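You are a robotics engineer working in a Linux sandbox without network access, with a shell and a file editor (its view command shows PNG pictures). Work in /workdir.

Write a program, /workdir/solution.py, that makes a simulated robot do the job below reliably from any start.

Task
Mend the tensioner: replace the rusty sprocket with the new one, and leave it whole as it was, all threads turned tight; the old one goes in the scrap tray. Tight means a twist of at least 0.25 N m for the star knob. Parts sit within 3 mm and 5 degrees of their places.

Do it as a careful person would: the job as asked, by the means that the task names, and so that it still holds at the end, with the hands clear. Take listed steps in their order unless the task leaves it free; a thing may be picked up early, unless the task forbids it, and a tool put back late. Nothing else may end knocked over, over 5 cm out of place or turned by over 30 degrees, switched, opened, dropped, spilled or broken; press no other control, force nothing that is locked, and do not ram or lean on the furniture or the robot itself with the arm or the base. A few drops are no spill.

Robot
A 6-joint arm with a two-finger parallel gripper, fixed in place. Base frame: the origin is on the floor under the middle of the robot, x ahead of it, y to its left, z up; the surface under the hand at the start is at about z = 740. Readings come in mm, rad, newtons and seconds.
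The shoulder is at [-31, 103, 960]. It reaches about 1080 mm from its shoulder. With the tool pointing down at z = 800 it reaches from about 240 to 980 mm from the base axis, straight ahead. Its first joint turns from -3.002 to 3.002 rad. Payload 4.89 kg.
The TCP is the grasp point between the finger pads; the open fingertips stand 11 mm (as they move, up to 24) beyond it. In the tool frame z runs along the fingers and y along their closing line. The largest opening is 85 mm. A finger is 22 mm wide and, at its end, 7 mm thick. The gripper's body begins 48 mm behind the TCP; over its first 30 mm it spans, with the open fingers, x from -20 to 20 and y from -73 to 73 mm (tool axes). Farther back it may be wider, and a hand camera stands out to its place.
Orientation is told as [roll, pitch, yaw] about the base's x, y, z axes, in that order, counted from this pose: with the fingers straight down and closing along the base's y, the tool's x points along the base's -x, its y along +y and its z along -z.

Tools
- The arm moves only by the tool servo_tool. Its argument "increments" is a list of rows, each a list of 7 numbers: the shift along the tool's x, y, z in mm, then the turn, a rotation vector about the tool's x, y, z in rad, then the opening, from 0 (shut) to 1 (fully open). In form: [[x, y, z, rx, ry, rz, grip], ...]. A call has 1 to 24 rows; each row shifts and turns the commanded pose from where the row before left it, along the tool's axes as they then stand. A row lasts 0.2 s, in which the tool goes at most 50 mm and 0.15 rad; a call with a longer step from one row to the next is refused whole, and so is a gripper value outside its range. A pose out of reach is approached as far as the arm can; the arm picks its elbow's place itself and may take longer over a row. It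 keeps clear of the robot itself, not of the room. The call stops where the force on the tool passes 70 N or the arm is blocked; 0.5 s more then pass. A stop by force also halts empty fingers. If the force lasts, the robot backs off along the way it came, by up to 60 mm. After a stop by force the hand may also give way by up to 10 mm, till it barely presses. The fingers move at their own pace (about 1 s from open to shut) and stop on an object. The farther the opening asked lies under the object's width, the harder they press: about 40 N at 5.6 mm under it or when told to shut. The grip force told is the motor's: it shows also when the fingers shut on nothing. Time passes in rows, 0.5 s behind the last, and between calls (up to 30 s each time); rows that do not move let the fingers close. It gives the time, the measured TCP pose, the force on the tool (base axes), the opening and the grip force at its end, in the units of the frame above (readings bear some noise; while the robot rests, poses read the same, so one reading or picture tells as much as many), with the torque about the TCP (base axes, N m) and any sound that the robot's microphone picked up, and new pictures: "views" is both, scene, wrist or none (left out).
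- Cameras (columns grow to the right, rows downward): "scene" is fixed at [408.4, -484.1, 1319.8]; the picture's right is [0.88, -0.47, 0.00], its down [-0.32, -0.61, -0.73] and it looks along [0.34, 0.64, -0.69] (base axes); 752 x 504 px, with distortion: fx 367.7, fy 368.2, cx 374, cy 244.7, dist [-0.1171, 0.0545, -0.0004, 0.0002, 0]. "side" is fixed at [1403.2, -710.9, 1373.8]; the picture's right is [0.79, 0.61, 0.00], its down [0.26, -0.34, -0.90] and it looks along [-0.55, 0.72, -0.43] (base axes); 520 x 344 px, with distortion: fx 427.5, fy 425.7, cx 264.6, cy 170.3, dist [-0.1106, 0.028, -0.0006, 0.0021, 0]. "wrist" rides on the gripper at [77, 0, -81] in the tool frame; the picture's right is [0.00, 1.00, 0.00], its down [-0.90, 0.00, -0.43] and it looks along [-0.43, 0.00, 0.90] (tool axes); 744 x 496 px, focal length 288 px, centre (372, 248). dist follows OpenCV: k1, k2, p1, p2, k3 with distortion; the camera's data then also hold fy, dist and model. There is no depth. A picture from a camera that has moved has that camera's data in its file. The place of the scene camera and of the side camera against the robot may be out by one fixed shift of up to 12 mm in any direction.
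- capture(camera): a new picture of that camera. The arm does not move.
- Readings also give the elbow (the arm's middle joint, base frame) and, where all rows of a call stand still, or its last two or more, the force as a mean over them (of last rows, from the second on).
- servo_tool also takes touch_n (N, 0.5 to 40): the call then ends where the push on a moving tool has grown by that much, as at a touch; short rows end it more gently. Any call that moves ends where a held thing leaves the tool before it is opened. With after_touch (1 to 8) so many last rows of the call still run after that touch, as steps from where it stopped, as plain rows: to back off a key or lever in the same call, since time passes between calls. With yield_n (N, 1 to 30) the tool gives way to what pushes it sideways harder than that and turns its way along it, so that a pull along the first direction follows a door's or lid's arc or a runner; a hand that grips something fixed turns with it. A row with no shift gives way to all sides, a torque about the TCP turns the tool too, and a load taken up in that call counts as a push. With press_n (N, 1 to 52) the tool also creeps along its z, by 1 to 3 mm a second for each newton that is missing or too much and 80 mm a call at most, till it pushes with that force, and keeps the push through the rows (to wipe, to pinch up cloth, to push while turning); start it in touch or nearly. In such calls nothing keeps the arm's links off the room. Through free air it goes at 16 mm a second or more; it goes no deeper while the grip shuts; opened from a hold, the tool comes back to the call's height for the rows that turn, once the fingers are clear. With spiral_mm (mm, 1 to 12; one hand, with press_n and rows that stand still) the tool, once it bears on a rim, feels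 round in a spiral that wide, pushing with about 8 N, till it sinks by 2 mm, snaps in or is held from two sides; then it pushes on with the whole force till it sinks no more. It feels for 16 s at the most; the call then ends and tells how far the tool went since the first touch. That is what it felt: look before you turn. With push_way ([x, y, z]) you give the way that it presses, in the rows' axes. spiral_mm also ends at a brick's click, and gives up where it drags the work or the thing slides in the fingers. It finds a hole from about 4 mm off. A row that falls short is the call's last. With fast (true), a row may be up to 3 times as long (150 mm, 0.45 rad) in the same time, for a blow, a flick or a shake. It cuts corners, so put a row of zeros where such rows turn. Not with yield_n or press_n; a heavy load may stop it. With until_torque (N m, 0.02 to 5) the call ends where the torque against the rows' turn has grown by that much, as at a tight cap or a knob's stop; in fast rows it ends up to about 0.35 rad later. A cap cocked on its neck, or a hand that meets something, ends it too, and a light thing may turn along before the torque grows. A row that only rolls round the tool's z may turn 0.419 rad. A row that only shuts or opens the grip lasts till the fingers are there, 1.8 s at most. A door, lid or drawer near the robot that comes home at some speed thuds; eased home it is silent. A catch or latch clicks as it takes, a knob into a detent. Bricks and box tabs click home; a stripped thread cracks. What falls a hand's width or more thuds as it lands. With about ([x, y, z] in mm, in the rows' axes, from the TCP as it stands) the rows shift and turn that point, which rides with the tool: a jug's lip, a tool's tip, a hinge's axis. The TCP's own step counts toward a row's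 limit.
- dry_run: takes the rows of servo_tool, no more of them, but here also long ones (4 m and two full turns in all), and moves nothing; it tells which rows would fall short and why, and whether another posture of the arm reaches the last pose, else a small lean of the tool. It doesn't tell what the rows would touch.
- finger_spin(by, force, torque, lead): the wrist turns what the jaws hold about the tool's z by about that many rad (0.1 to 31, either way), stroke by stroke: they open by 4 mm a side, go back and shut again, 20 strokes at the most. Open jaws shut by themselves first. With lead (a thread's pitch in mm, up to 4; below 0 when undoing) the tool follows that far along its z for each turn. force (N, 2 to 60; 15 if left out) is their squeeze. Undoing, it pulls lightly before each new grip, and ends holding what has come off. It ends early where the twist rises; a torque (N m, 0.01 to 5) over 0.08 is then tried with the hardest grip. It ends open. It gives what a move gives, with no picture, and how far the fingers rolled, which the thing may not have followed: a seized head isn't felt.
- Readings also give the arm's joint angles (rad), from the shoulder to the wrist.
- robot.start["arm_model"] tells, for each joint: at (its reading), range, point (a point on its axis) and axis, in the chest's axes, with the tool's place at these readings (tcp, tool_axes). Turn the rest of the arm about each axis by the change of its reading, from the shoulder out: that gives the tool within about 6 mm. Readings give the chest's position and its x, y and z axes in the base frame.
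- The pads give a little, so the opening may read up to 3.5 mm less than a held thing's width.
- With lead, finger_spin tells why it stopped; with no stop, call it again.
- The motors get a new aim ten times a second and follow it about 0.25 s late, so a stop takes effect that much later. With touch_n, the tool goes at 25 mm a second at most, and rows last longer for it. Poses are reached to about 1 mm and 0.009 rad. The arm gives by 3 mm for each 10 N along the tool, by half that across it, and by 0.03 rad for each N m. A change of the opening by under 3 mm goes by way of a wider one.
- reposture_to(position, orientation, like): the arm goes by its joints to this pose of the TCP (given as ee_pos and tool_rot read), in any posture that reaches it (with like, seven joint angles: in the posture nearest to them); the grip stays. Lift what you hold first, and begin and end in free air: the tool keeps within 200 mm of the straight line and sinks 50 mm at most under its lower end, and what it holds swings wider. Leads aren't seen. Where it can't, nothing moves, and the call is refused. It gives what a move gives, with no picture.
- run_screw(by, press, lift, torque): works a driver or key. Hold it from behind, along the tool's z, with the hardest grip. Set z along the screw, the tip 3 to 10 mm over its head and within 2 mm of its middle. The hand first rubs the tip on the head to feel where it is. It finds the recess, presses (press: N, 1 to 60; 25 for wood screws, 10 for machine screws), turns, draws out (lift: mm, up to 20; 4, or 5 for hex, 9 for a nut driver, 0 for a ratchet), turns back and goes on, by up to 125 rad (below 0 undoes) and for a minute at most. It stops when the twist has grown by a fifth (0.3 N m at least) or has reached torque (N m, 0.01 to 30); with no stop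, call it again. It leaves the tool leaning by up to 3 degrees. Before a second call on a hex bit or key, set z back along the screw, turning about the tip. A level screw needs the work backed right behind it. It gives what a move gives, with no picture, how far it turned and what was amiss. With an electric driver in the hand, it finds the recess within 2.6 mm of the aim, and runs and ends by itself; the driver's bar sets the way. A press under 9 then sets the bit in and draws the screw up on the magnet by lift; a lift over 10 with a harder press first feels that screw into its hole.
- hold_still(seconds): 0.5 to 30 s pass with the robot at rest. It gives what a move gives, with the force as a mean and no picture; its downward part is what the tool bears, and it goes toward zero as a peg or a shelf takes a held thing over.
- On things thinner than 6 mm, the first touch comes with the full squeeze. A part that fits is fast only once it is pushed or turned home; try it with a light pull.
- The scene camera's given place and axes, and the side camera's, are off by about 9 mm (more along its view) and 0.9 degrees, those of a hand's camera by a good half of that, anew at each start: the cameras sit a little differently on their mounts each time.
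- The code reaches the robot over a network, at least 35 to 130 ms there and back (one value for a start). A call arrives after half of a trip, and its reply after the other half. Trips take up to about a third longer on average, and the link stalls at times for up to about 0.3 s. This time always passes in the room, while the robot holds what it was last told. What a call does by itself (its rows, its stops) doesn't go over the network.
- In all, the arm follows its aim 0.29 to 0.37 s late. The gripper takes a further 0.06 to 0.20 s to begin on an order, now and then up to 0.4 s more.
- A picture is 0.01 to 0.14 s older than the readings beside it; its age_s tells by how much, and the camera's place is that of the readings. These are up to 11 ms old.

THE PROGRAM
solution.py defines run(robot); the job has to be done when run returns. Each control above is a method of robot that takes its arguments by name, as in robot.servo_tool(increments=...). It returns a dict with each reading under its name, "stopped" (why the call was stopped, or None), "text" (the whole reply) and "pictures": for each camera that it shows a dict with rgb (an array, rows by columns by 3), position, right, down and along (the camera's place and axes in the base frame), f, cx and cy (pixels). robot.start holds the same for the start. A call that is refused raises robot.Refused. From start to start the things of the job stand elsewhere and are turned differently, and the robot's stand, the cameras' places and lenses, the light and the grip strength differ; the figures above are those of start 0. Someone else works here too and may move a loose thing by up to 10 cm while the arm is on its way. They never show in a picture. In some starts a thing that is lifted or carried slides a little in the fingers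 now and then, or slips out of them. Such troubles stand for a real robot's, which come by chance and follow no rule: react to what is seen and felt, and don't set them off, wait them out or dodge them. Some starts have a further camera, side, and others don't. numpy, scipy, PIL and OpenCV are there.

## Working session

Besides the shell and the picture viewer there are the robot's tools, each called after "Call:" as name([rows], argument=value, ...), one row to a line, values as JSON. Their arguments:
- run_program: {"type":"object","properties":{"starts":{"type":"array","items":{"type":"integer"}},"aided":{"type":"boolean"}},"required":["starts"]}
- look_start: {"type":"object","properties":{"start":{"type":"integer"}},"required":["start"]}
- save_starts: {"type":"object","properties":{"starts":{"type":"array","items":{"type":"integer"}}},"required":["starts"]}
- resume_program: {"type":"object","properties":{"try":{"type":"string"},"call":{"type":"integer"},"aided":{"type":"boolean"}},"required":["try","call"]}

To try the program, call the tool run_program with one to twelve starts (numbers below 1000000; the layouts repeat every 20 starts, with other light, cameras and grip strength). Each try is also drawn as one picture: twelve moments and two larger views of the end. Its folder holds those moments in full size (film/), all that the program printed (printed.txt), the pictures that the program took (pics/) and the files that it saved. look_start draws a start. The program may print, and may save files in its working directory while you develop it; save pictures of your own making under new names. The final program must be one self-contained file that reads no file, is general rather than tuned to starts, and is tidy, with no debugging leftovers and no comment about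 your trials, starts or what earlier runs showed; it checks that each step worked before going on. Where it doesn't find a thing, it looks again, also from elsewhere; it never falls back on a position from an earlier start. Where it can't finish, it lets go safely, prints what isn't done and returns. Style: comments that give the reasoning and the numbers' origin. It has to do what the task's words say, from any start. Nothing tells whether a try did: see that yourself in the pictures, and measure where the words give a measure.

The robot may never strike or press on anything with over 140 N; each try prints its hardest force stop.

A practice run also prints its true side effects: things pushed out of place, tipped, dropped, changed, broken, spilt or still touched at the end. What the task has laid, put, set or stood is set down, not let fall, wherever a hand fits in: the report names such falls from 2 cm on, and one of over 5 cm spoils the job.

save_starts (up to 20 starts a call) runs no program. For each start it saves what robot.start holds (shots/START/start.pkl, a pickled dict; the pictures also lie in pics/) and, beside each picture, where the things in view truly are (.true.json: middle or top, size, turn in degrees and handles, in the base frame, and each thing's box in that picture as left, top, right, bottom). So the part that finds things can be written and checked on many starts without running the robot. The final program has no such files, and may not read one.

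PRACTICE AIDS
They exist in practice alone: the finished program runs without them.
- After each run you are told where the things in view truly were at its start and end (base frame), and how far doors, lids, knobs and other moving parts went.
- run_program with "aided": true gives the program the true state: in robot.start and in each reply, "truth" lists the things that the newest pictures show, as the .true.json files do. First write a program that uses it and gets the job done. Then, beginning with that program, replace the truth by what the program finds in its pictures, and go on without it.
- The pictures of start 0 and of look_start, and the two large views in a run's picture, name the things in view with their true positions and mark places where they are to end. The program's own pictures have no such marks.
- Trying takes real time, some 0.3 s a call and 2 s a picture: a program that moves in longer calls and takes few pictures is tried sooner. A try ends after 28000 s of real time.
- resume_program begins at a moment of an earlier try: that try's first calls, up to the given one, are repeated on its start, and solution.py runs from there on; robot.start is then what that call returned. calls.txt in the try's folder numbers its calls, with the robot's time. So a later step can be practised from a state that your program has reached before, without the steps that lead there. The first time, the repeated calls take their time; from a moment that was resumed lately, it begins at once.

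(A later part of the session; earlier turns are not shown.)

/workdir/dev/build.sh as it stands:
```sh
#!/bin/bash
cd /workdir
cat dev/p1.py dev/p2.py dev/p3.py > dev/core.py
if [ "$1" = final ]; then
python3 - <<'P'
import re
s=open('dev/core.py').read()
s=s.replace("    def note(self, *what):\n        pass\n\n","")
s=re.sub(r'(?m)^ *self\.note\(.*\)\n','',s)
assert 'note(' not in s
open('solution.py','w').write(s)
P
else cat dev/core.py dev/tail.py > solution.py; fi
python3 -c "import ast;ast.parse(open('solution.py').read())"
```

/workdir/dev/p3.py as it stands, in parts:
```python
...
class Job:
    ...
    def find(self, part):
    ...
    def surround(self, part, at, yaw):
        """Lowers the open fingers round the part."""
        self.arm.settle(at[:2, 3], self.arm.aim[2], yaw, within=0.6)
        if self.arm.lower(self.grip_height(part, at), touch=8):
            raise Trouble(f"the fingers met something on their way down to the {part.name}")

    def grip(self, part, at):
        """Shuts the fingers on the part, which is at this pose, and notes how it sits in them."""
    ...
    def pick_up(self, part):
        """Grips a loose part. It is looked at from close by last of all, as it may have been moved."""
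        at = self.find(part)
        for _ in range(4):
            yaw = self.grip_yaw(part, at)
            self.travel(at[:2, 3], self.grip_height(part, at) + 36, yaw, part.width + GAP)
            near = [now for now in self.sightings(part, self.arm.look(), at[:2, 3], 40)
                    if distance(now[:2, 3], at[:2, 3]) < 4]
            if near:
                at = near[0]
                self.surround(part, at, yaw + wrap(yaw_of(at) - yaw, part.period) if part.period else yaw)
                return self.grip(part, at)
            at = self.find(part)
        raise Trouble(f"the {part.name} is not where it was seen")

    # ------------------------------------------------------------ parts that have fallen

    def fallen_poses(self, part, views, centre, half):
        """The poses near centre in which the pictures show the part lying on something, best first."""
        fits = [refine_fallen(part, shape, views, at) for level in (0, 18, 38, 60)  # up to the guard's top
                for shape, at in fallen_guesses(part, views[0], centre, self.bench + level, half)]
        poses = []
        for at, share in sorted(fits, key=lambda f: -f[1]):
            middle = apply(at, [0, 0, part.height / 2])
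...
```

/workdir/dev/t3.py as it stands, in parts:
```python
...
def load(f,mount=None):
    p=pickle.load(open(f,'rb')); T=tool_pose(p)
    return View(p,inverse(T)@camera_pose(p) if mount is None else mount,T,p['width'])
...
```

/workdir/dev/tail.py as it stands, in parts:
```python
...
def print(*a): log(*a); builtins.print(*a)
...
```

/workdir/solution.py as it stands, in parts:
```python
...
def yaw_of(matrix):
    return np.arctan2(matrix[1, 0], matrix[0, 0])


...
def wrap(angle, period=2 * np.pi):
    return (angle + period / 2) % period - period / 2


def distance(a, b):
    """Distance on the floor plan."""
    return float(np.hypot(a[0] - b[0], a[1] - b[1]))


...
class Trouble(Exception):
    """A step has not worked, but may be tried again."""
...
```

Call:
run_program(starts=[48,49,50,51,52,53,54,55,56,57,58,59])

```text
start 48: the program ran to its end; ended at 811 s after 291 calls; force stops 0; side effects: none; picture: runs/025_start48/film.png
truly, at the start (base frame, mm): new sprocket middle [842.0, 36.0, 750.0], turned -94.0 degrees; chain guard middle [704.0, 103.0, 793.0], turned -45.0 degrees; star knob middle [721.0, 85.0, 814.0], turned -45.0 degrees; rusty sprocket middle [722.0, 85.0, 776.0], turned -45.0 degrees; scrap top [926.0, -78.0, 744.0], turned -45.0 degrees
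truly, at the end (base frame, mm): new sprocket middle [721.0, 84.0, 776.0], turned -94.0 degrees; chain guard middle [703.0, 103.0, 793.0], turned -45.0 degrees; star knob middle [721.0, 85.0, 814.0], turned -13.0 degrees; rusty sprocket middle [927.0, -78.0, 754.0], turned -45.0 degrees; scrap top [926.0, -78.0, 744.0], turned -45.0 degrees; scrap tray middle [926.0, -78.0, 755.0], turned -45.0 degrees
The new sprocket is on, the knob took 0.49 N m, and the rusty sprocket is in the tray.

start 49: the program ran to its end; ended at 954 s after 390 calls; force stops 0; side effects: none; picture: runs/025_start49/film.png
truly, at the start (base frame, mm): new sprocket middle [537.0, -398.0, 750.0], turned -41.0 degrees; chain guard middle [620.0, -275.0, 793.0], turned -90.0 degrees; star knob middle [620.0, -300.0, 814.0], turned -90.0 degrees; rusty sprocket middle [620.0, -300.0, 776.0], turned -90.0 degrees; scrap top [650.0, -560.0, 744.0], turned -90.0 degrees; leaflet middle [872.0, -369.0, 873.0], turned -99.0 degrees
truly, at the end (base frame, mm): new sprocket middle [621.0, -300.0, 776.0], turned -41.0 degrees; chain guard middle [620.0, -275.0, 793.0], turned -90.0 degrees; star knob middle [620.0, -300.0, 814.0], turned -58.0 degrees; rusty sprocket middle [651.0, -561.0, 754.0], turned -90.0 degrees; scrap top [650.0, -560.0, 744.0], turned -90.0 degrees; scrap tray middle [650.0, -560.0, 755.0], turned -90.0 degrees; leaflet middle [872.0, -369.0, 873.0], turned -99.0 degrees
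Trouble: the spacer collar has left the fingers.
Trouble: the spacer collar is not in sight.
The new sprocket is on, the knob took 0.51 N m, and the rusty sprocket is in the tray.

start 50: the program ran to its end; ended at 867 s after 336 calls; force stops 0; side effects: none; picture: runs/025_start50/film.png
truly, at the start (base frame, mm): new sprocket middle [799.0, 199.0, 750.0], turned -115.0 degrees; chain guard middle [633.0, 173.0, 793.0], turned -45.0 degrees; star knob middle [651.0, 156.0, 814.0], turned -45.0 degrees; rusty sprocket middle [651.0, 155.0, 776.0], turned -45.0 degrees; scrap top [755.0, 33.0, 744.0], turned 90.0 degrees
truly, at the end (base frame, mm): new sprocket middle [650.0, 155.0, 776.0], turned -116.0 degrees; chain guard middle [633.0, 173.0, 793.0], turned -45.0 degrees; star knob middle [651.0, 156.0, 814.0], turned 108.0 degrees; rusty sprocket middle [756.0, 32.0, 754.0], turned -45.0 degrees; scrap top [755.0, 33.0, 744.0], turned 90.0 degrees; scrap tray middle [755.0, 33.0, 755.0], turned 90.0 degrees; leaflet middle [834.0, 426.0, 873.0], turned -44.0 degrees
The new sprocket is on, the knob took 0.54 N m, and the rusty sprocket is in the tray.

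start 51: the program ran to its end; ended at 832 s after 305 calls; force stops 0; side effects: none; picture: runs/025_start51/film.png
truly, at the start (base frame, mm): new sprocket middle [889.0, 183.0, 750.0], turned -48.0 degrees; chain guard middle [704.0, 103.0, 793.0], turned -45.0 degrees; star knob middle [721.0, 85.0, 814.0], turned -45.0 degrees; rusty sprocket middle [722.0, 85.0, 776.0], turned -45.0 degrees; scrap top [892.0, -29.0, 744.0], turned 90.0 degrees
truly, at the end (base frame, mm): new sprocket middle [722.0, 85.0, 776.0], turned -48.0 degrees; chain guard middle [704.0, 102.0, 793.0], turned -45.0 degrees; star knob middle [721.0, 85.0, 814.0], turned -1.0 degrees; rusty sprocket middle [891.0, -29.0, 754.0], turned -45.0 degrees; scrap top [892.0, -29.0, 744.0], turned 90.0 degrees; scrap tray middle [892.0, -29.0, 755.0], turned 90.0 degrees; leaflet middle [1024.0, 296.0, 873.0], turned -45.0 degrees
The new sprocket is on, the knob took 0.42 N m, and the rusty sprocket is in the tray.

start 52: the program ran to its end; ended at 854 s after 301 calls; force stops 0; side effects: none; picture: runs/025_start52/film.png
truly, at the start (base frame, mm): new sprocket middle [732.0, 116.0, 750.0], turned -15.0 degrees; chain guard middle [597.0, 138.0, 793.0], turned -45.0 degrees; star knob middle [615.0, 120.0, 814.0], turned -45.0 degrees; rusty sprocket middle [615.0, 120.0, 776.0], turned -45.0 degrees; scrap top [820.0, -42.0, 744.0], turned -45.0 degrees; leaflet middle [772.0, 359.0, 873.0], turned -45.0 degrees
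truly, at the end (base frame, mm): new sprocket middle [615.0, 120.0, 776.0], turned -16.0 degrees; chain guard middle [598.0, 138.0, 793.0], turned -45.0 degrees; star knob middle [615.0, 120.0, 814.0], turned -12.0 degrees; rusty sprocket middle [821.0, -43.0, 754.0], turned -45.0 degrees; scrap top [820.0, -42.0, 744.0], turned -45.0 degrees; scrap tray middle [820.0, -42.0, 755.0], turned -45.0 degrees; leaflet middle [772.0, 359.0, 873.0], turned -45.0 degrees
The new sprocket is on, the knob took 0.45 N m, and the rusty sprocket is in the tray.

start 53: the program ran to its end; ended at 891 s after 318 calls; force stops 0; side effects: none; picture: runs/025_start53/film.png
truly, at the start (base frame, mm): new sprocket middle [722.0, -350.0, 750.0], turned -42.0 degrees; chain guard middle [570.0, -275.0, 793.0], turned -90.0 degrees; star knob middle [570.0, -300.0, 814.0], turned -90.0 degrees; rusty sprocket middle [570.0, -300.0, 776.0], turned -90.0 degrees; scrap top [582.0, -504.0, 744.0], turned -12.0 degrees
truly, at the end (base frame, mm): new sprocket middle [571.0, -300.0, 776.0], turned -42.0 degrees; chain guard middle [570.0, -275.0, 793.0], turned -90.0 degrees; star knob middle [570.0, -300.0, 814.0], turned 63.0 degrees; rusty sprocket middle [584.0, -504.0, 754.0], turned -90.0 degrees; scrap top [582.0, -504.0, 744.0], turned -12.0 degrees; scrap tray middle [582.0, -504.0, 755.0], turned -12.0 degrees; leaflet middle [906.0, -262.0, 873.0], turned -90.0 degrees
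The new sprocket is on, the knob took 0.48 N m, and the rusty sprocket is in the tray.

start 54: the program ran to its end; ended at 902 s after 328 calls; force stops 0; side effects: none; picture: runs/025_start54/film.png
truly, at the start (base frame, mm): new sprocket middle [606.0, 25.0, 750.0], turned -166.0 degrees; chain guard middle [633.0, 173.0, 793.0], turned -45.0 degrees; star knob middle [651.0, 156.0, 814.0], turned -45.0 degrees; rusty sprocket middle [651.0, 155.0, 776.0], turned -45.0 degrees; scrap top [856.0, -7.0, 744.0], turned -45.0 degrees; scrap tray middle [856.0, -7.0, 755.0], turned -45.0 degrees; leaflet middle [719.0, 395.0, 873.0], turned -51.0 degrees
truly, at the end (base frame, mm): new sprocket middle [650.0, 155.0, 776.0], turned -167.0 degrees; chain guard middle [633.0, 173.0, 793.0], turned -45.0 degrees; star knob middle [651.0, 156.0, 814.0], turned 167.0 degrees; rusty sprocket middle [857.0, -7.0, 754.0], turned -45.0 degrees; scrap top [856.0, -7.0, 744.0], turned -45.0 degrees; scrap tray middle [856.0, -7.0, 755.0], turned -45.0 degrees; leaflet middle [719.0, 395.0, 873.0], turned -51.0 degrees
Trouble: the chain guard has left the fingers.
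The new sprocket is on, the knob took 0.42 N m, and the rusty sprocket is in the tray.

start 55: the program ran to its end; ended at 948 s after 375 calls; force stops 0; side effects: none; picture: runs/025_start55/film.png
truly, at the start (base frame, mm): new sprocket middle [561.0, -42.0, 750.0], turned -176.0 degrees; chain guard middle [668.0, 138.0, 793.0], turned -45.0 degrees; star knob middle [686.0, 120.0, 814.0], turned -45.0 degrees; rusty sprocket middle [686.0, 120.0, 776.0], turned -45.0 degrees; scrap top [786.0, -2.0, 744.0], turned 10.0 degrees; scrap tray middle [786.0, -2.0, 755.0], turned 10.0 degrees; leaflet middle [868.0, 325.0, 873.0], turned -40.0 degrees
truly, at the end (base frame, mm): new sprocket middle [685.0, 120.0, 776.0], turned -177.0 degrees; chain guard middle [668.0, 138.0, 793.0], turned -45.0 degrees; star knob middle [686.0, 120.0, 814.0], turned 170.0 degrees; rusty sprocket middle [785.0, -1.0, 754.0], turned -45.0 degrees; scrap top [786.0, -2.0, 744.0], turned 10.0 degrees; scrap tray middle [786.0, -2.0, 755.0], turned 10.0 degrees; leaflet middle [868.0, 325.0, 873.0], turned -40.0 degrees
Trouble: the chain guard has left the fingers.
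The new sprocket is on, the knob took 0.44 N m, and the rusty sprocket is in the tray.

start 56: the program ran to its end; ended at 904 s after 334 calls; force stops 0; side effects: none; picture: runs/025_start56/film.png
truly, at the start (base frame, mm): new sprocket middle [689.0, 7.0, 750.0], turned -59.0 degrees; chain guard middle [597.0, 138.0, 793.0], turned -45.0 degrees; star knob middle [615.0, 120.0, 814.0], turned -45.0 degrees; rusty sprocket middle [615.0, 120.0, 776.0], turned -45.0 degrees; scrap top [820.0, -42.0, 744.0], turned -45.0 degrees; scrap tray middle [820.0, -42.0, 755.0], turned -45.0 degrees; leaflet middle [824.0, 308.0, 873.0], turned -36.0 degrees
truly, at the end (base frame, mm): new sprocket middle [616.0, 120.0, 776.0], turned -59.0 degrees; chain guard middle [597.0, 138.0, 793.0], turned -45.0 degrees; star knob middle [615.0, 120.0, 814.0], turned -75.0 degrees; rusty sprocket middle [820.0, -43.0, 754.0], turned -45.0 degrees; scrap top [820.0, -42.0, 744.0], turned -45.0 degrees; scrap tray middle [820.0, -42.0, 755.0], turned -45.0 degrees; leaflet middle [824.0, 308.0, 873.0], turned -36.0 degrees
The new sprocket is on, the knob took 0.60 N m, and the rusty sprocket is in the tray.

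start 57: the program ran to its end; ended at 855 s after 327 calls; force stops 0; side effects: none; picture: runs/025_start57/film.png
truly, at the start (base frame, mm): new sprocket middle [510.0, -373.0, 750.0], turned -113.0 degrees; chain guard middle [670.0, -325.0, 793.0], turned -90.0 degrees; star knob middle [670.0, -350.0, 814.0], turned -90.0 degrees; rusty sprocket middle [670.0, -350.0, 776.0], turned -90.0 degrees; scrap top [595.0, -540.0, 744.0], turned -130.0 degrees; scrap tray middle [595.0, -540.0, 755.0], turned -130.0 degrees
truly, at the end (base frame, mm): new sprocket middle [670.0, -350.0, 776.0], turned -115.0 degrees; chain guard middle [670.0, -325.0, 793.0], turned -90.0 degrees; star knob middle [670.0, -350.0, 814.0], turned 61.0 degrees; rusty sprocket middle [595.0, -540.0, 754.0], turned -90.0 degrees; scrap top [595.0, -540.0, 744.0], turned -130.0 degrees; scrap tray middle [595.0, -540.0, 755.0], turned -130.0 degrees; leaflet middle [981.0, -405.0, 873.0], turned -89.0 degrees
The new sprocket is on, the knob took 0.42 N m, and the rusty sprocket is in the tray.

start 58: the program ran to its end; ended at 840 s after 308 calls; force stops 0; side effects: none; picture: runs/025_start58/film.png
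truly, at the start (base frame, mm): new sprocket middle [616.0, 31.0, 750.0], turned 164.0 degrees; chain guard middle [633.0, 173.0, 793.0], turned -45.0 degrees; star knob middle [651.0, 156.0, 814.0], turned -45.0 degrees; rusty sprocket middle [651.0, 155.0, 776.0], turned -45.0 degrees; scrap top [856.0, -7.0, 744.0], turned -45.0 degrees
truly, at the end (base frame, mm): new sprocket middle [650.0, 156.0, 776.0], turned 164.0 degrees; chain guard middle [633.0, 174.0, 793.0], turned -45.0 degrees; star knob middle [651.0, 156.0, 814.0], turned -132.0 degrees; rusty sprocket middle [857.0, -6.0, 754.0], turned -45.0 degrees; scrap top [856.0, -7.0, 744.0], turned -45.0 degrees; scrap tray middle [856.0, -7.0, 755.0], turned -45.0 degrees; leaflet middle [787.0, 395.0, 873.0], turned -46.0 degrees
The new sprocket is on, the knob took 0.53 N m, and the rusty sprocket is in the tray.

start 59: the program ran to its end; ended at 947 s after 348 calls; force stops 0; side effects: none; picture: runs/025_start59/film.png
truly, at the start (base frame, mm): new sprocket middle [648.0, 157.0, 750.0], turned -109.0 degrees; chain guard middle [562.0, 244.0, 793.0], turned -45.0 degrees; star knob middle [580.0, 226.0, 814.0], turned -45.0 degrees; rusty sprocket middle [580.0, 226.0, 776.0], turned -45.0 degrees; scrap top [785.0, 64.0, 744.0], turned -45.0 degrees
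truly, at the end (base frame, mm): new sprocket middle [580.0, 226.0, 776.0], turned -109.0 degrees; chain guard middle [562.0, 244.0, 793.0], turned -45.0 degrees; star knob middle [580.0, 226.0, 814.0], turned -76.0 degrees; rusty sprocket middle [784.0, 64.0, 754.0], turned -44.0 degrees; scrap top [785.0, 64.0, 744.0], turned -45.0 degrees; scrap tray middle [785.0, 64.0, 755.0], turned -45.0 degrees; leaflet middle [821.0, 389.0, 873.0], turned -47.0 degrees
The new sprocket is on, the knob took 0.60 N m, and the rusty sprocket is in the tray.
```

```bash
cd /workdir; ls runs/025_start54 runs/025_start54/film | head -40; cat runs/025_start54/printed.txt; head -5 runs/025_start54/calls.txt; grep -n -i -E "left|leav|slip|thud|sound" runs/025_start5[45]/calls.txt runs/025_start49/calls.txt | cut -c1-260
```

```text
runs/025_start54:
calls.txt
film
film.png
pics
printed.txt
solution.py

runs/025_start54/film:
00_0s.png
01_18s.png
02_36s.png
03_52s.png
04_137s.png
05_304s.png
06_362s.png
07_425s.png
08_507s.png
09_593s.png
10_733s.png
11_902s.png
Trouble: the chain guard has left the fingers.
The new sprocket is on, the knob took 0.42 N m, and the rusty sprocket is in the tray.
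1 0.1 s capture
2 0.3 s capture
3 2.2 s servo_tool
4 2.2 s capture
5 3.6 s servo_tool
```

View /workdir/runs/025_start54/film.png

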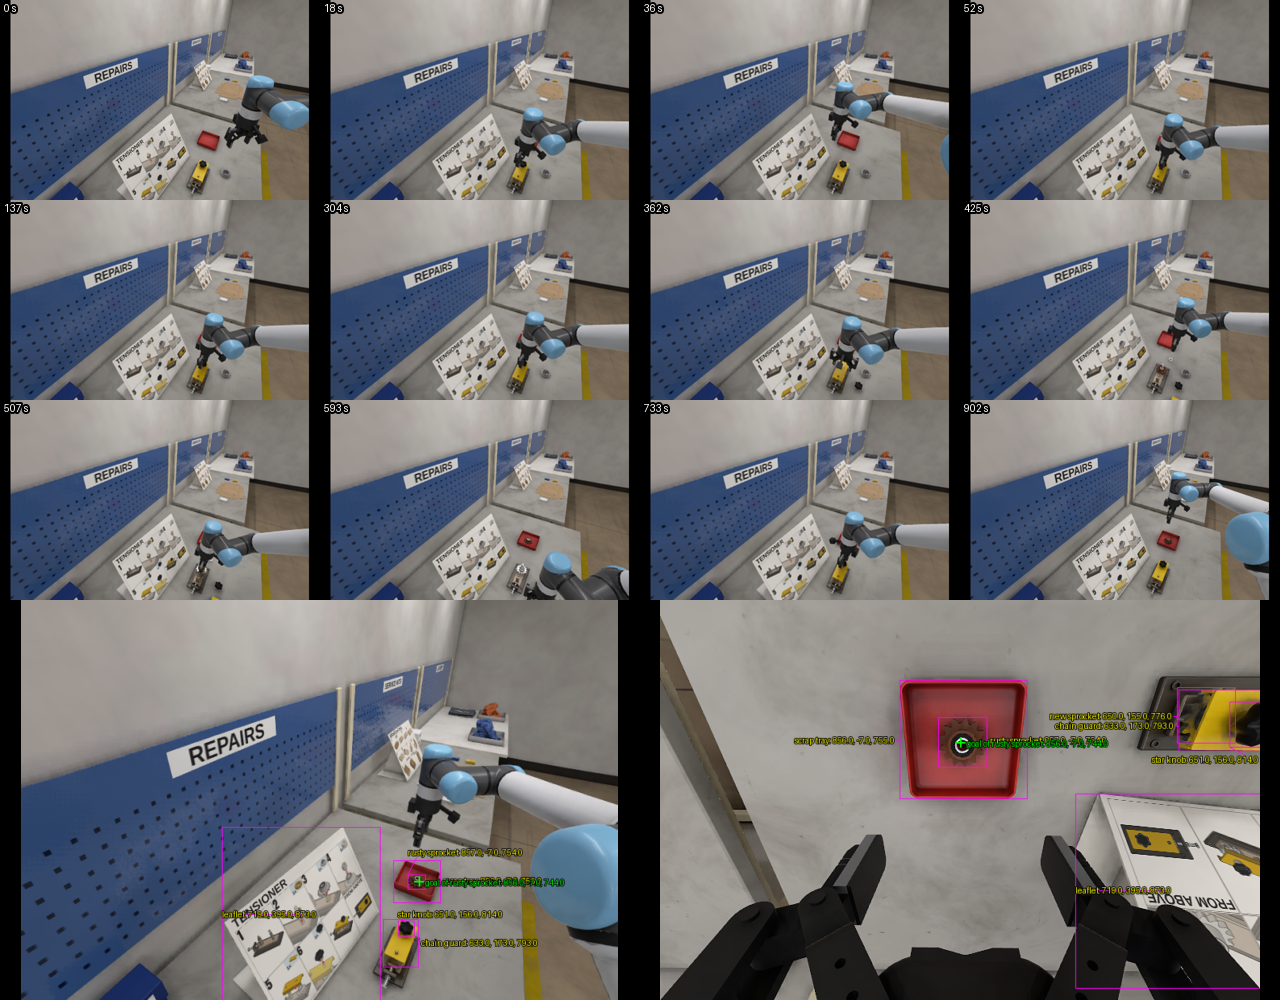

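```bash
cd /workdir && ls runs/025_start54/pics | head -8; ls runs/025_start54/pics | wc -l; cat dev/mont.py; awk '{printf "%s:%s:%s ", $1,$2,substr($4,1,3)}' runs/025_start54/calls.txt | fold -w 220 | head -40; grep -v -E "^[0-9]+ [0-9.]+ s [a-z_]+$" runs/025_start54/calls.txt | head
```

```text
000_scene.json
000_scene.png
000_side.json
000_side.png
000_wrist.json
000_wrist.png
001_wrist.json
001_wrist.png
124
import sys
from PIL import Image, ImageDraw
# usage: mont.py out cols scale [crop l,t,r,b | -] files...
import os
if os.path.exists(sys.argv[1]): os.remove(sys.argv[1])
out,cols,scale,crop=sys.argv[1],int(sys.argv[2]),float(sys.argv[3]),sys.argv[4]
ims=[]
for f in sys.argv[5:]:
    im=Image.open(f).convert('RGB')
    if crop!='-': im=im.crop(tuple(map(int,crop.split(','))))
    im=im.resize((int(im.width*scale),int(im.height*scale)),Image.LANCZOS)
    ImageDraw.Draw(im).text((3,3),f[-38:],fill=(255,0,255))
    ims.append(im)
w=max(i.width for i in ims);h=max(i.height for i in ims)
W=Image.new('RGB',(w*cols,h*((len(ims)+cols-1)//cols)))
for i,im in enumerate(ims): W.paste(im,((i%cols)*w,(i//cols)*h))
W.save(out)
1:0.1:cap 2:0.3:cap 3:2.2:ser 4:2.2:cap 5:3.6:ser 6:3.6:cap 7:5.3:ser 8:5.3:cap 9:7.8:ser 10:7.9:cap 11:11.3:ser 12:11.3:cap 13:14.3:ser 14:14.4:cap 15:17.6:ser 16:17.6:cap 17:20.2:ser 18:20.3:cap 19:23.0:ser 20:23.1:cap
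 21:28.9:ser 22:29.0:cap 23:31.5:ser 24:31.6:cap 25:33.5:ser 26:33.6:cap 27:35.8:ser 28:35.9:cap 29:38.1:ser 30:38.1:cap 31:40.0:ser 32:41.1:ser 33:41.2:cap 34:42.6:ser 35:43.7:ser 36:44.9:ser 37:44.9:cap 38:46.3:ser 39:
47.4:ser 40:48.5:ser 41:49.7:ser 42:52.2:ser 43:121.7:fin 44:123.1:ser 45:126.8:ser 46:127.9:ser 47:128.0:cap 48:129.3:ser 49:130.7:ser 50:131.8:ser 51:132.9:ser 52:134.1:ser 53:136.6:ser 54:207.4:fin 55:208.7:ser 56:212
.4:ser 57:213.6:ser 58:213.6:cap 59:214.9:ser 60:216.3:ser 61:217.4:ser 62:218.5:ser 63:219.7:ser 64:220.8:ser 65:221.9:ser 66:224.4:ser 67:304.2:fin 68:305.6:ser 69:306.9:ser 70:308.1:ser 71:308.1:cap 72:309.4:ser 73:31
1.1:ser 74:312.3:ser 75:313.4:ser 76:315.9:ser 77:325.2:fin 78:326.6:ser 79:326.6:cap 80:328.7:ser 81:333.2:ser 82:338.8:ser 83:341.4:ser 84:343.1:ser 85:345.9:ser 86:347.6:ser 87:347.6:cap 88:349.1:ser 89:349.1:cap 90:3
51.0:ser 91:352.1:ser 92:352.2:cap 93:353.5:ser 94:356.8:ser 95:358.2:ser 96:359.3:ser 97:360.4:ser 98:361.6:ser 99:362.7:ser 100:365.2:ser 101:367.1:ser 102:369.8:ser 103:372.4:ser 104:377.9:ser 105:380.3:ser 106:382.0:
ser 107:384.7:ser 108:388.1:ser 109:388.1:cap 110:390.1:ser 111:390.2:cap 112:392.2:ser 113:393.3:ser 114:394.4:ser 115:395.6:ser 116:399.1:ser 117:400.4:ser 118:401.6:ser 119:402.7:ser 120:403.8:ser 121:406.3:ser 122:40
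8.1:ser 123:410.9:ser 124:412.8:ser 125:418.3:ser 126:420.9:ser 127:422.7:ser 128:425.4:ser 129:426.7:ser 130:426.8:cap 131:429.2:ser 132:429.2:cap 133:431.7:ser 134:432.8:ser 135:434.0:ser 136:435.1:ser 137:439.7:ser 13
8:441.1:ser 139:442.2:ser 140:443.3:ser 141:444.4:ser 142:447.0:ser 143:448.9:ser 144:452.5:ser 145:455.6:ser 146:455.7:cap 147:457.0:ser 148:462.5:ser 149:464.6:ser 150:466.3:ser 151:468.9:ser 152:470.2:ser 153:470.2:ca
p 154:471.6:ser 155:471.6:cap 156:474.7:ser 157:474.8:cap 158:476.9:ser 159:478.6:ser 160:478.7:cap 161:480.1:ser 162:481.2:ser 163:482.4:ser 164:485.7:ser 165:488.0:ser 166:492.6:ser 167:494.7:ser 168:495.8:ser 169:498.
9:ser 170:506.6:ser 171:508.3:ser 172:510.4:ser 173:511.6:ser 174:512.7:ser 175:513.8:ser 176:518.5:ser 177:520.0:ser 178:521.8:ser 179:521.8:cap 180:523.8:ser 181:525.5:ser 182:525.5:cap 183:527.3:ser 184:528.8:ser 185:
528.9:cap 186:530.9:ser 187:530.9:cap 188:532.6:ser 189:534.3:ser 190:534.4:cap 191:535.6:ser 192:536.7:ser 193:540.0:ser 194:542.0:ser 195:546.6:ser 196:548.9:ser 197:550.0:ser 198:553.8:ser 199:555.5:ser 200:557.5:ser 
201:559.2:ser 202:560.3:ser 203:561.5:ser 204:562.6:ser 205:563.7:ser 206:567.3:ser 207:568.8:ser 208:570.9:ser 209:571.0:cap 210:574.6:ser 211:576.3:ser 212:576.4:cap 213:577.7:ser 214:578.9:ser 215:580.0:ser 216:581.1:
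ser 217:582.2:ser 218:585.6:ser 219:587.5:ser 220:590.7:ser 221:593.0:ser 222:594.5:ser 223:597.9:ser 224:598.0:cap 225:601.6:ser 226:603.3:ser 227:603.4:cap 228:604.8:ser 229:605.9:ser 230:609.3:ser 231:611.2:ser 232:61
5.8:ser 233:618.3:ser 234:618.4:cap 235:620.1:ser 236:621.3:ser 237:622.4:ser 238:623.5:ser 239:627.3:ser 240:629.0:ser 241:631.2:ser 242:634.5:ser 243:635.6:ser 244:635.7:cap 245:637.0:ser 246:638.7:ser 247:638.8:cap 24
8:640.8:ser 249:642.5:ser 250:642.6:cap 251:643.9:ser 252:645.0:ser 253:648.3:ser 254:650.0:ser 255:654.7:ser 256:656.6:ser 257:656.7:cap 258:658.2:ser 259:659.4:ser 260:660.5:ser 261:662.8:ser 262:732.9:fin 263:734.2:se
r 264:739.8:ser 265:740.7:ser 266:741.8:ser 267:741.9:cap 268:743.2:ser 269:744.5:ser 270:745.7:ser 271:746.8:ser 272:749.3:ser 273:819.8:fin 274:821.1:ser 275:826.7:ser 276:827.6:ser 277:828.7:ser 278:828.8:cap 279:830.
2:ser 280:831.5:ser 281:832.6:ser 282:833.8:ser 283:834.9:ser 284:837.5:ser 285:838.8:ser 286:840.1:ser 287:841.2:ser 288:841.3:cap 289:842.7:ser 290:844.0:ser 291:845.1:ser 292:846.2:ser 293:848.8:ser 294:862.7:fin 295:
864.0:ser 296:865.7:ser 297:866.9:ser 298:866.9:cap 299:868.2:ser 300:869.9:ser 301:871.0:ser 302:872.2:ser 303:874.7:ser 304:876.4:ser 305:877.6:ser 306:878.7:ser 307:880.7:ser 308:881.9:ser 309:884.5:ser 310:885.9:ser 
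311:887.6:ser 312:888.7:ser 313:888.8:cap 314:890.1:ser 315:891.2:ser 316:892.3:ser 317:892.4:cap 318:893.8:ser 319:896.1:ser 320:896.2:cap 321:897.5:ser 322:897.5:cap 323:898.8:ser 324:898.8:cap 325:900.4:ser 326:900.5:
cap 327:901.8:ser 328:901.8:cap 
```

```bash
cd /workdir && python3 - <<'P'
for s in (54,55,49):
    L=[l.split() for l in open(f'runs/025_start{s}/calls.txt')]
    k=0;out=[]
    for l in L:
        if l[3]=='capture':
            k+=1; out.append(f"{k}@{l[0]}/{l[1]}")
    print(s,' '.join(out[20:]))
P
ls runs/025_start54/pics | sed -n 60,100p | tr '\n' ' '
```

```text
54 21@71/308.1 22@79/326.6 23@87/347.6 24@89/349.1 25@92/352.2 26@109/388.1 27@111/390.2 28@130/426.8 29@132/429.2 30@146/455.7 31@153/470.2 32@155/471.6 33@157/474.8 34@160/478.7 35@179/521.8 36@182/525.5 37@185/528.9 38@187/530.9 39@190/534.4 40@209/571.0 41@212/576.4 42@224/598.0 43@227/603.4 44@234/618.4 45@244/635.7 46@247/638.8 47@250/642.6 48@257/656.7 49@267/741.9 50@278/828.8 51@288/841.3 52@298/866.9 53@313/888.8 54@317/892.4 55@320/896.2 56@322/897.5 57@324/898.8 58@326/900.5 59@328/901.8
55 21@85/334.3 22@96/350.0 23@104/368.7 24@106/370.1 25@109/373.0 26@125/407.1 27@127/408.8 28@145/443.6 29@147/445.7 30@161/470.5 31@168/484.9 32@170/486.3 33@172/489.2 34@175/492.7 35@201/539.0 36@204/542.5 37@227/581.9 38@230/587.1 39@239/604.4 40@241/606.0 41@243/608.3 42@245/609.6 43@247/611.2 44@257/635.9 45@259/637.4 46@262/642.3 47@268/655.9 48@278/672.7 49@281/675.6 50@284/679.4 51@295/697.8 52@304/781.3 53@321/873.4 54@332/887.0 55@344/914.0 56@360/935.0 57@364/938.5 58@367/941.8 59@369/943.1 60@371/944.4 61@373/946.2 62@375/947.5
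49 21@78/297.3 22@80/298.7 23@83/301.6 24@97/333.3 25@99/335.1 26@118/371.2 27@120/373.9 28@137/403.1 29@144/417.5 30@146/418.8 31@148/421.4 32@151/424.9 33@174/466.7 34@177/470.2 35@191/490.9 36@193/493.5 37@195/496.0 38@197/499.0 39@199/501.5 40@201/505.5 41@203/508.0 42@205/511.3 43@207/513.8 44@209/515.8 45@211/518.2 46@213/528.4 47@215/529.8 48@217/531.5 49@234/586.1 50@236/587.9 51@239/591.3 52@262/631.6 53@265/636.9 54@277/656.9 55@290/677.1 56@293/680.0 57@296/683.8 58@306/700.9 59@320/789.4 60@332/874.5 61@347/892.1 62@358/918.2 63@375/941.8 64@379/945.4 65@382/949.0 66@384/950.3 67@386/951.6 68@388/953.2 69@390/954.5
130_wrist.png 151_wrist.json 151_wrist.png 153_wrist.json 153_wrist.png 168_wrist.json 168_wrist.png 175_wrist.json 175_wrist.png 177_wrist.json 177_wrist.png 180_wrist.json 180_wrist.png 183_wrist.json 183_wrist.png 203_wrist.json 203_wrist.png 206_wrist.json 206_wrist.png 209_wrist.json 209_wrist.png 211_wrist.json 211_wrist.png 215_wrist.json 215_wrist.png 235_wrist.json 235_wrist.png 238_wrist.json 238_wrist.png 251_wrist.json 251_wrist.png 254_wrist.json 254_wrist.png 261_wrist.json 261_wrist.png 272_wrist.json 272_wrist.png 275_wrist.json 275_wrist.png 278_wrist.json 278_wrist.png 
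```

```bash
cd /workdir && A=($(ls runs/025_start54/pics/*_wrist.png)); B=($(ls runs/025_start55/pics/*_wrist.png)); C=($(ls runs/025_start49/pics/*_wrist.png)); echo ${#A[@]} ${#B[@]} ${#C[@]}; python3 dev/mont.py v/m.png 4 0.45 - ${A[@]:40:4} ${B[@]:37:12} ${C[@]:33:3} ${C[@]:46:1}
```

```text
60 63 70
```

View /workdir/v/m.png

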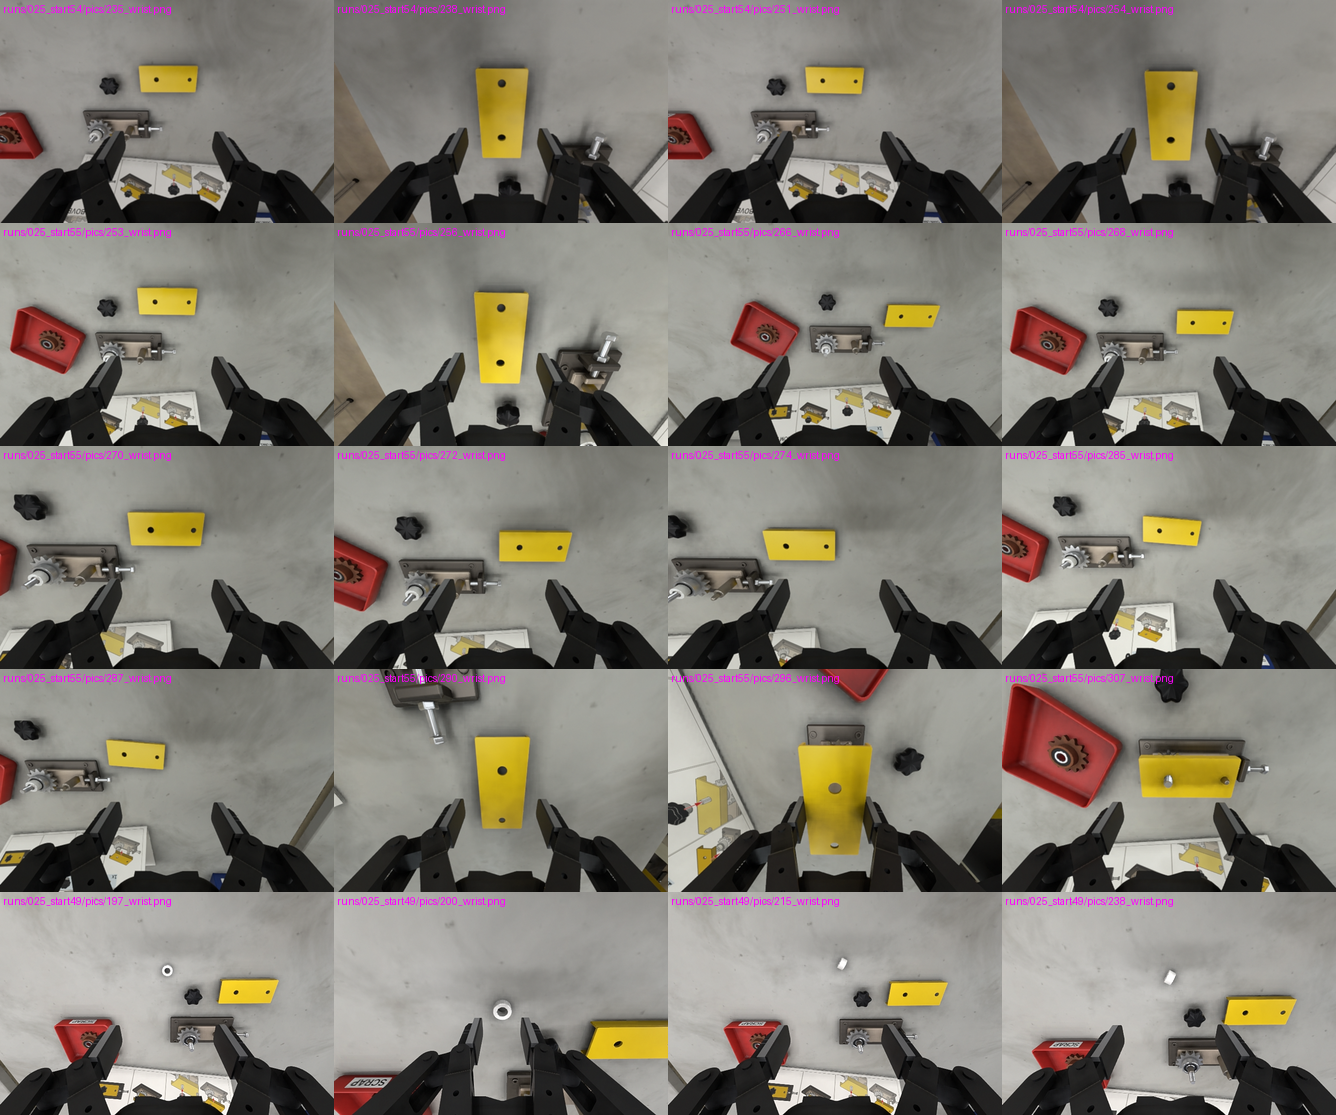

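```bash
cd /workdir && sed -n 225,270p runs/025_start55/calls.txt | tr '\n' ';'; echo; python3 - <<'P'
import json,glob
for f in sorted(glob.glob('runs/025_start55/pics/*_wrist.json'))[37:49]:
    d=json.load(open(f)); print(f[-14:], [round(x) for x in d['position']])
P
ls runs/025_start55/film
```

```text
225 579.9 s servo_tool;226 581.8 s servo_tool;227 581.9 s capture;228 585.4 s servo_tool;229 587.1 s servo_tool;230 587.1 s capture;231 588.4 s servo_tool;232 589.5 s servo_tool;233 590.6 s servo_tool;234 593.9 s servo_tool;235 596.3 s servo_tool;236 599.0 s servo_tool;237 601.1 s servo_tool;238 604.4 s servo_tool;239 604.4 s capture;240 606.0 s servo_tool;241 606.0 s capture;242 608.2 s servo_tool;243 608.3 s capture;244 609.6 s servo_tool;245 609.6 s capture;246 611.2 s servo_tool;247 611.2 s capture;248 616.3 s servo_tool;249 617.9 s servo_tool;250 619.0 s servo_tool;251 622.9 s servo_tool;252 625.0 s servo_tool;253 629.0 s servo_tool;254 631.3 s servo_tool;255 632.5 s servo_tool;256 635.8 s servo_tool;257 635.9 s capture;258 637.3 s servo_tool;259 637.4 s capture;260 640.6 s servo_tool;261 642.3 s servo_tool;262 642.3 s capture;263 643.7 s servo_tool;264 647.0 s servo_tool;265 648.9 s servo_tool;266 653.3 s servo_tool;267 655.8 s servo_tool;268 655.9 s capture;269 657.5 s servo_tool;270 658.5 s servo_tool;
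253_wrist.json [472, 87, 1020]
256_wrist.json [458, 183, 882]
266_wrist.json [554, 16, 1049]
268_wrist.json [474, 88, 1018]
270_wrist.json [453, 179, 960]
272_wrist.json [473, 116, 958]
274_wrist.json [391, 200, 961]
285_wrist.json [452, 176, 1021]
287_wrist.json [400, 225, 1021]
290_wrist.json [550, 172, 881]
296_wrist.json [721, 83, 934]
307_wrist.json [637, 72, 943]
00_0s.png
01_19s.png
02_39s.png
03_56s.png
04_141s.png
05_304s.png
06_389s.png
07_459s.png
08_537s.png
09_629s.png
10_772s.png
11_948s.png
```

```bash
cd /workdir && python3 - <<'P'
s=open('dev/p3.py').read()
a=s[s.index("            if near:\n                at = near[0]"):s.index("    # ------------------------------------------------------------ parts that have fallen")]
b='''            if near:
                at = near[0]
                with suppress(Trouble):
                    self.surround(part, at, yaw + wrap(yaw_of(at) - yaw, part.period) if part.period else yaw)
                    return self.grip(part, at)
            before, at = at, self.find(part)
            if near and distance(at[:2, 3], before[:2, 3]) < 4:
                break  # it has not been moved, so it lies too badly for this grip
        raise Trouble(f"the {part.name} cannot be gripped where it is seen")

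'''
s=s.replace(a,b)
open('dev/p3.py','w').write(s)
P
dev/build.sh final; grep -n -A22 "def pick_up" solution.py; md5sum solution.py; cp solution.py dev/final_b.py
```

```text
984:    def pick_up(self, part):
985-        """Grips a loose part. It is looked at from close by last of all, as it may have been moved."""
986-        at = self.find(part)
987-        for _ in range(4):
988-            yaw = self.grip_yaw(part, at)
989-            self.travel(at[:2, 3], self.grip_height(part, at) + 36, yaw, part.width + GAP)
990-            near = [now for now in self.sightings(part, self.arm.look(), at[:2, 3], 40)
991-                    if distance(now[:2, 3], at[:2, 3]) < 4]
992-            if near:
993-                at = near[0]
994-                with suppress(Trouble):
995-                    self.surround(part, at, yaw + wrap(yaw_of(at) - yaw, part.period) if part.period else yaw)
996-                    return self.grip(part, at)
997-            before, at = at, self.find(part)
998-            if near and distance(at[:2, 3], before[:2, 3]) < 4:
999-                break  # it has not been moved, so it lies too badly for this grip
1000-        raise Trouble(f"the {part.name} cannot be gripped where it is seen")
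1001-
1002-    # ------------------------------------------------------------ parts that have fallen
1003-
1004-    def fallen_poses(self, part, views, centre, half):
1005-        """The poses near centre in which the pictures show the part lying on something, best first."""
1006-        fits = [refine_fallen(part, shape, views, at) for level in (0, 18, 38, 60)  # up to the guard's top
7b68ddf1635fe9efbfc276ca683ab2bd  solution.py
```

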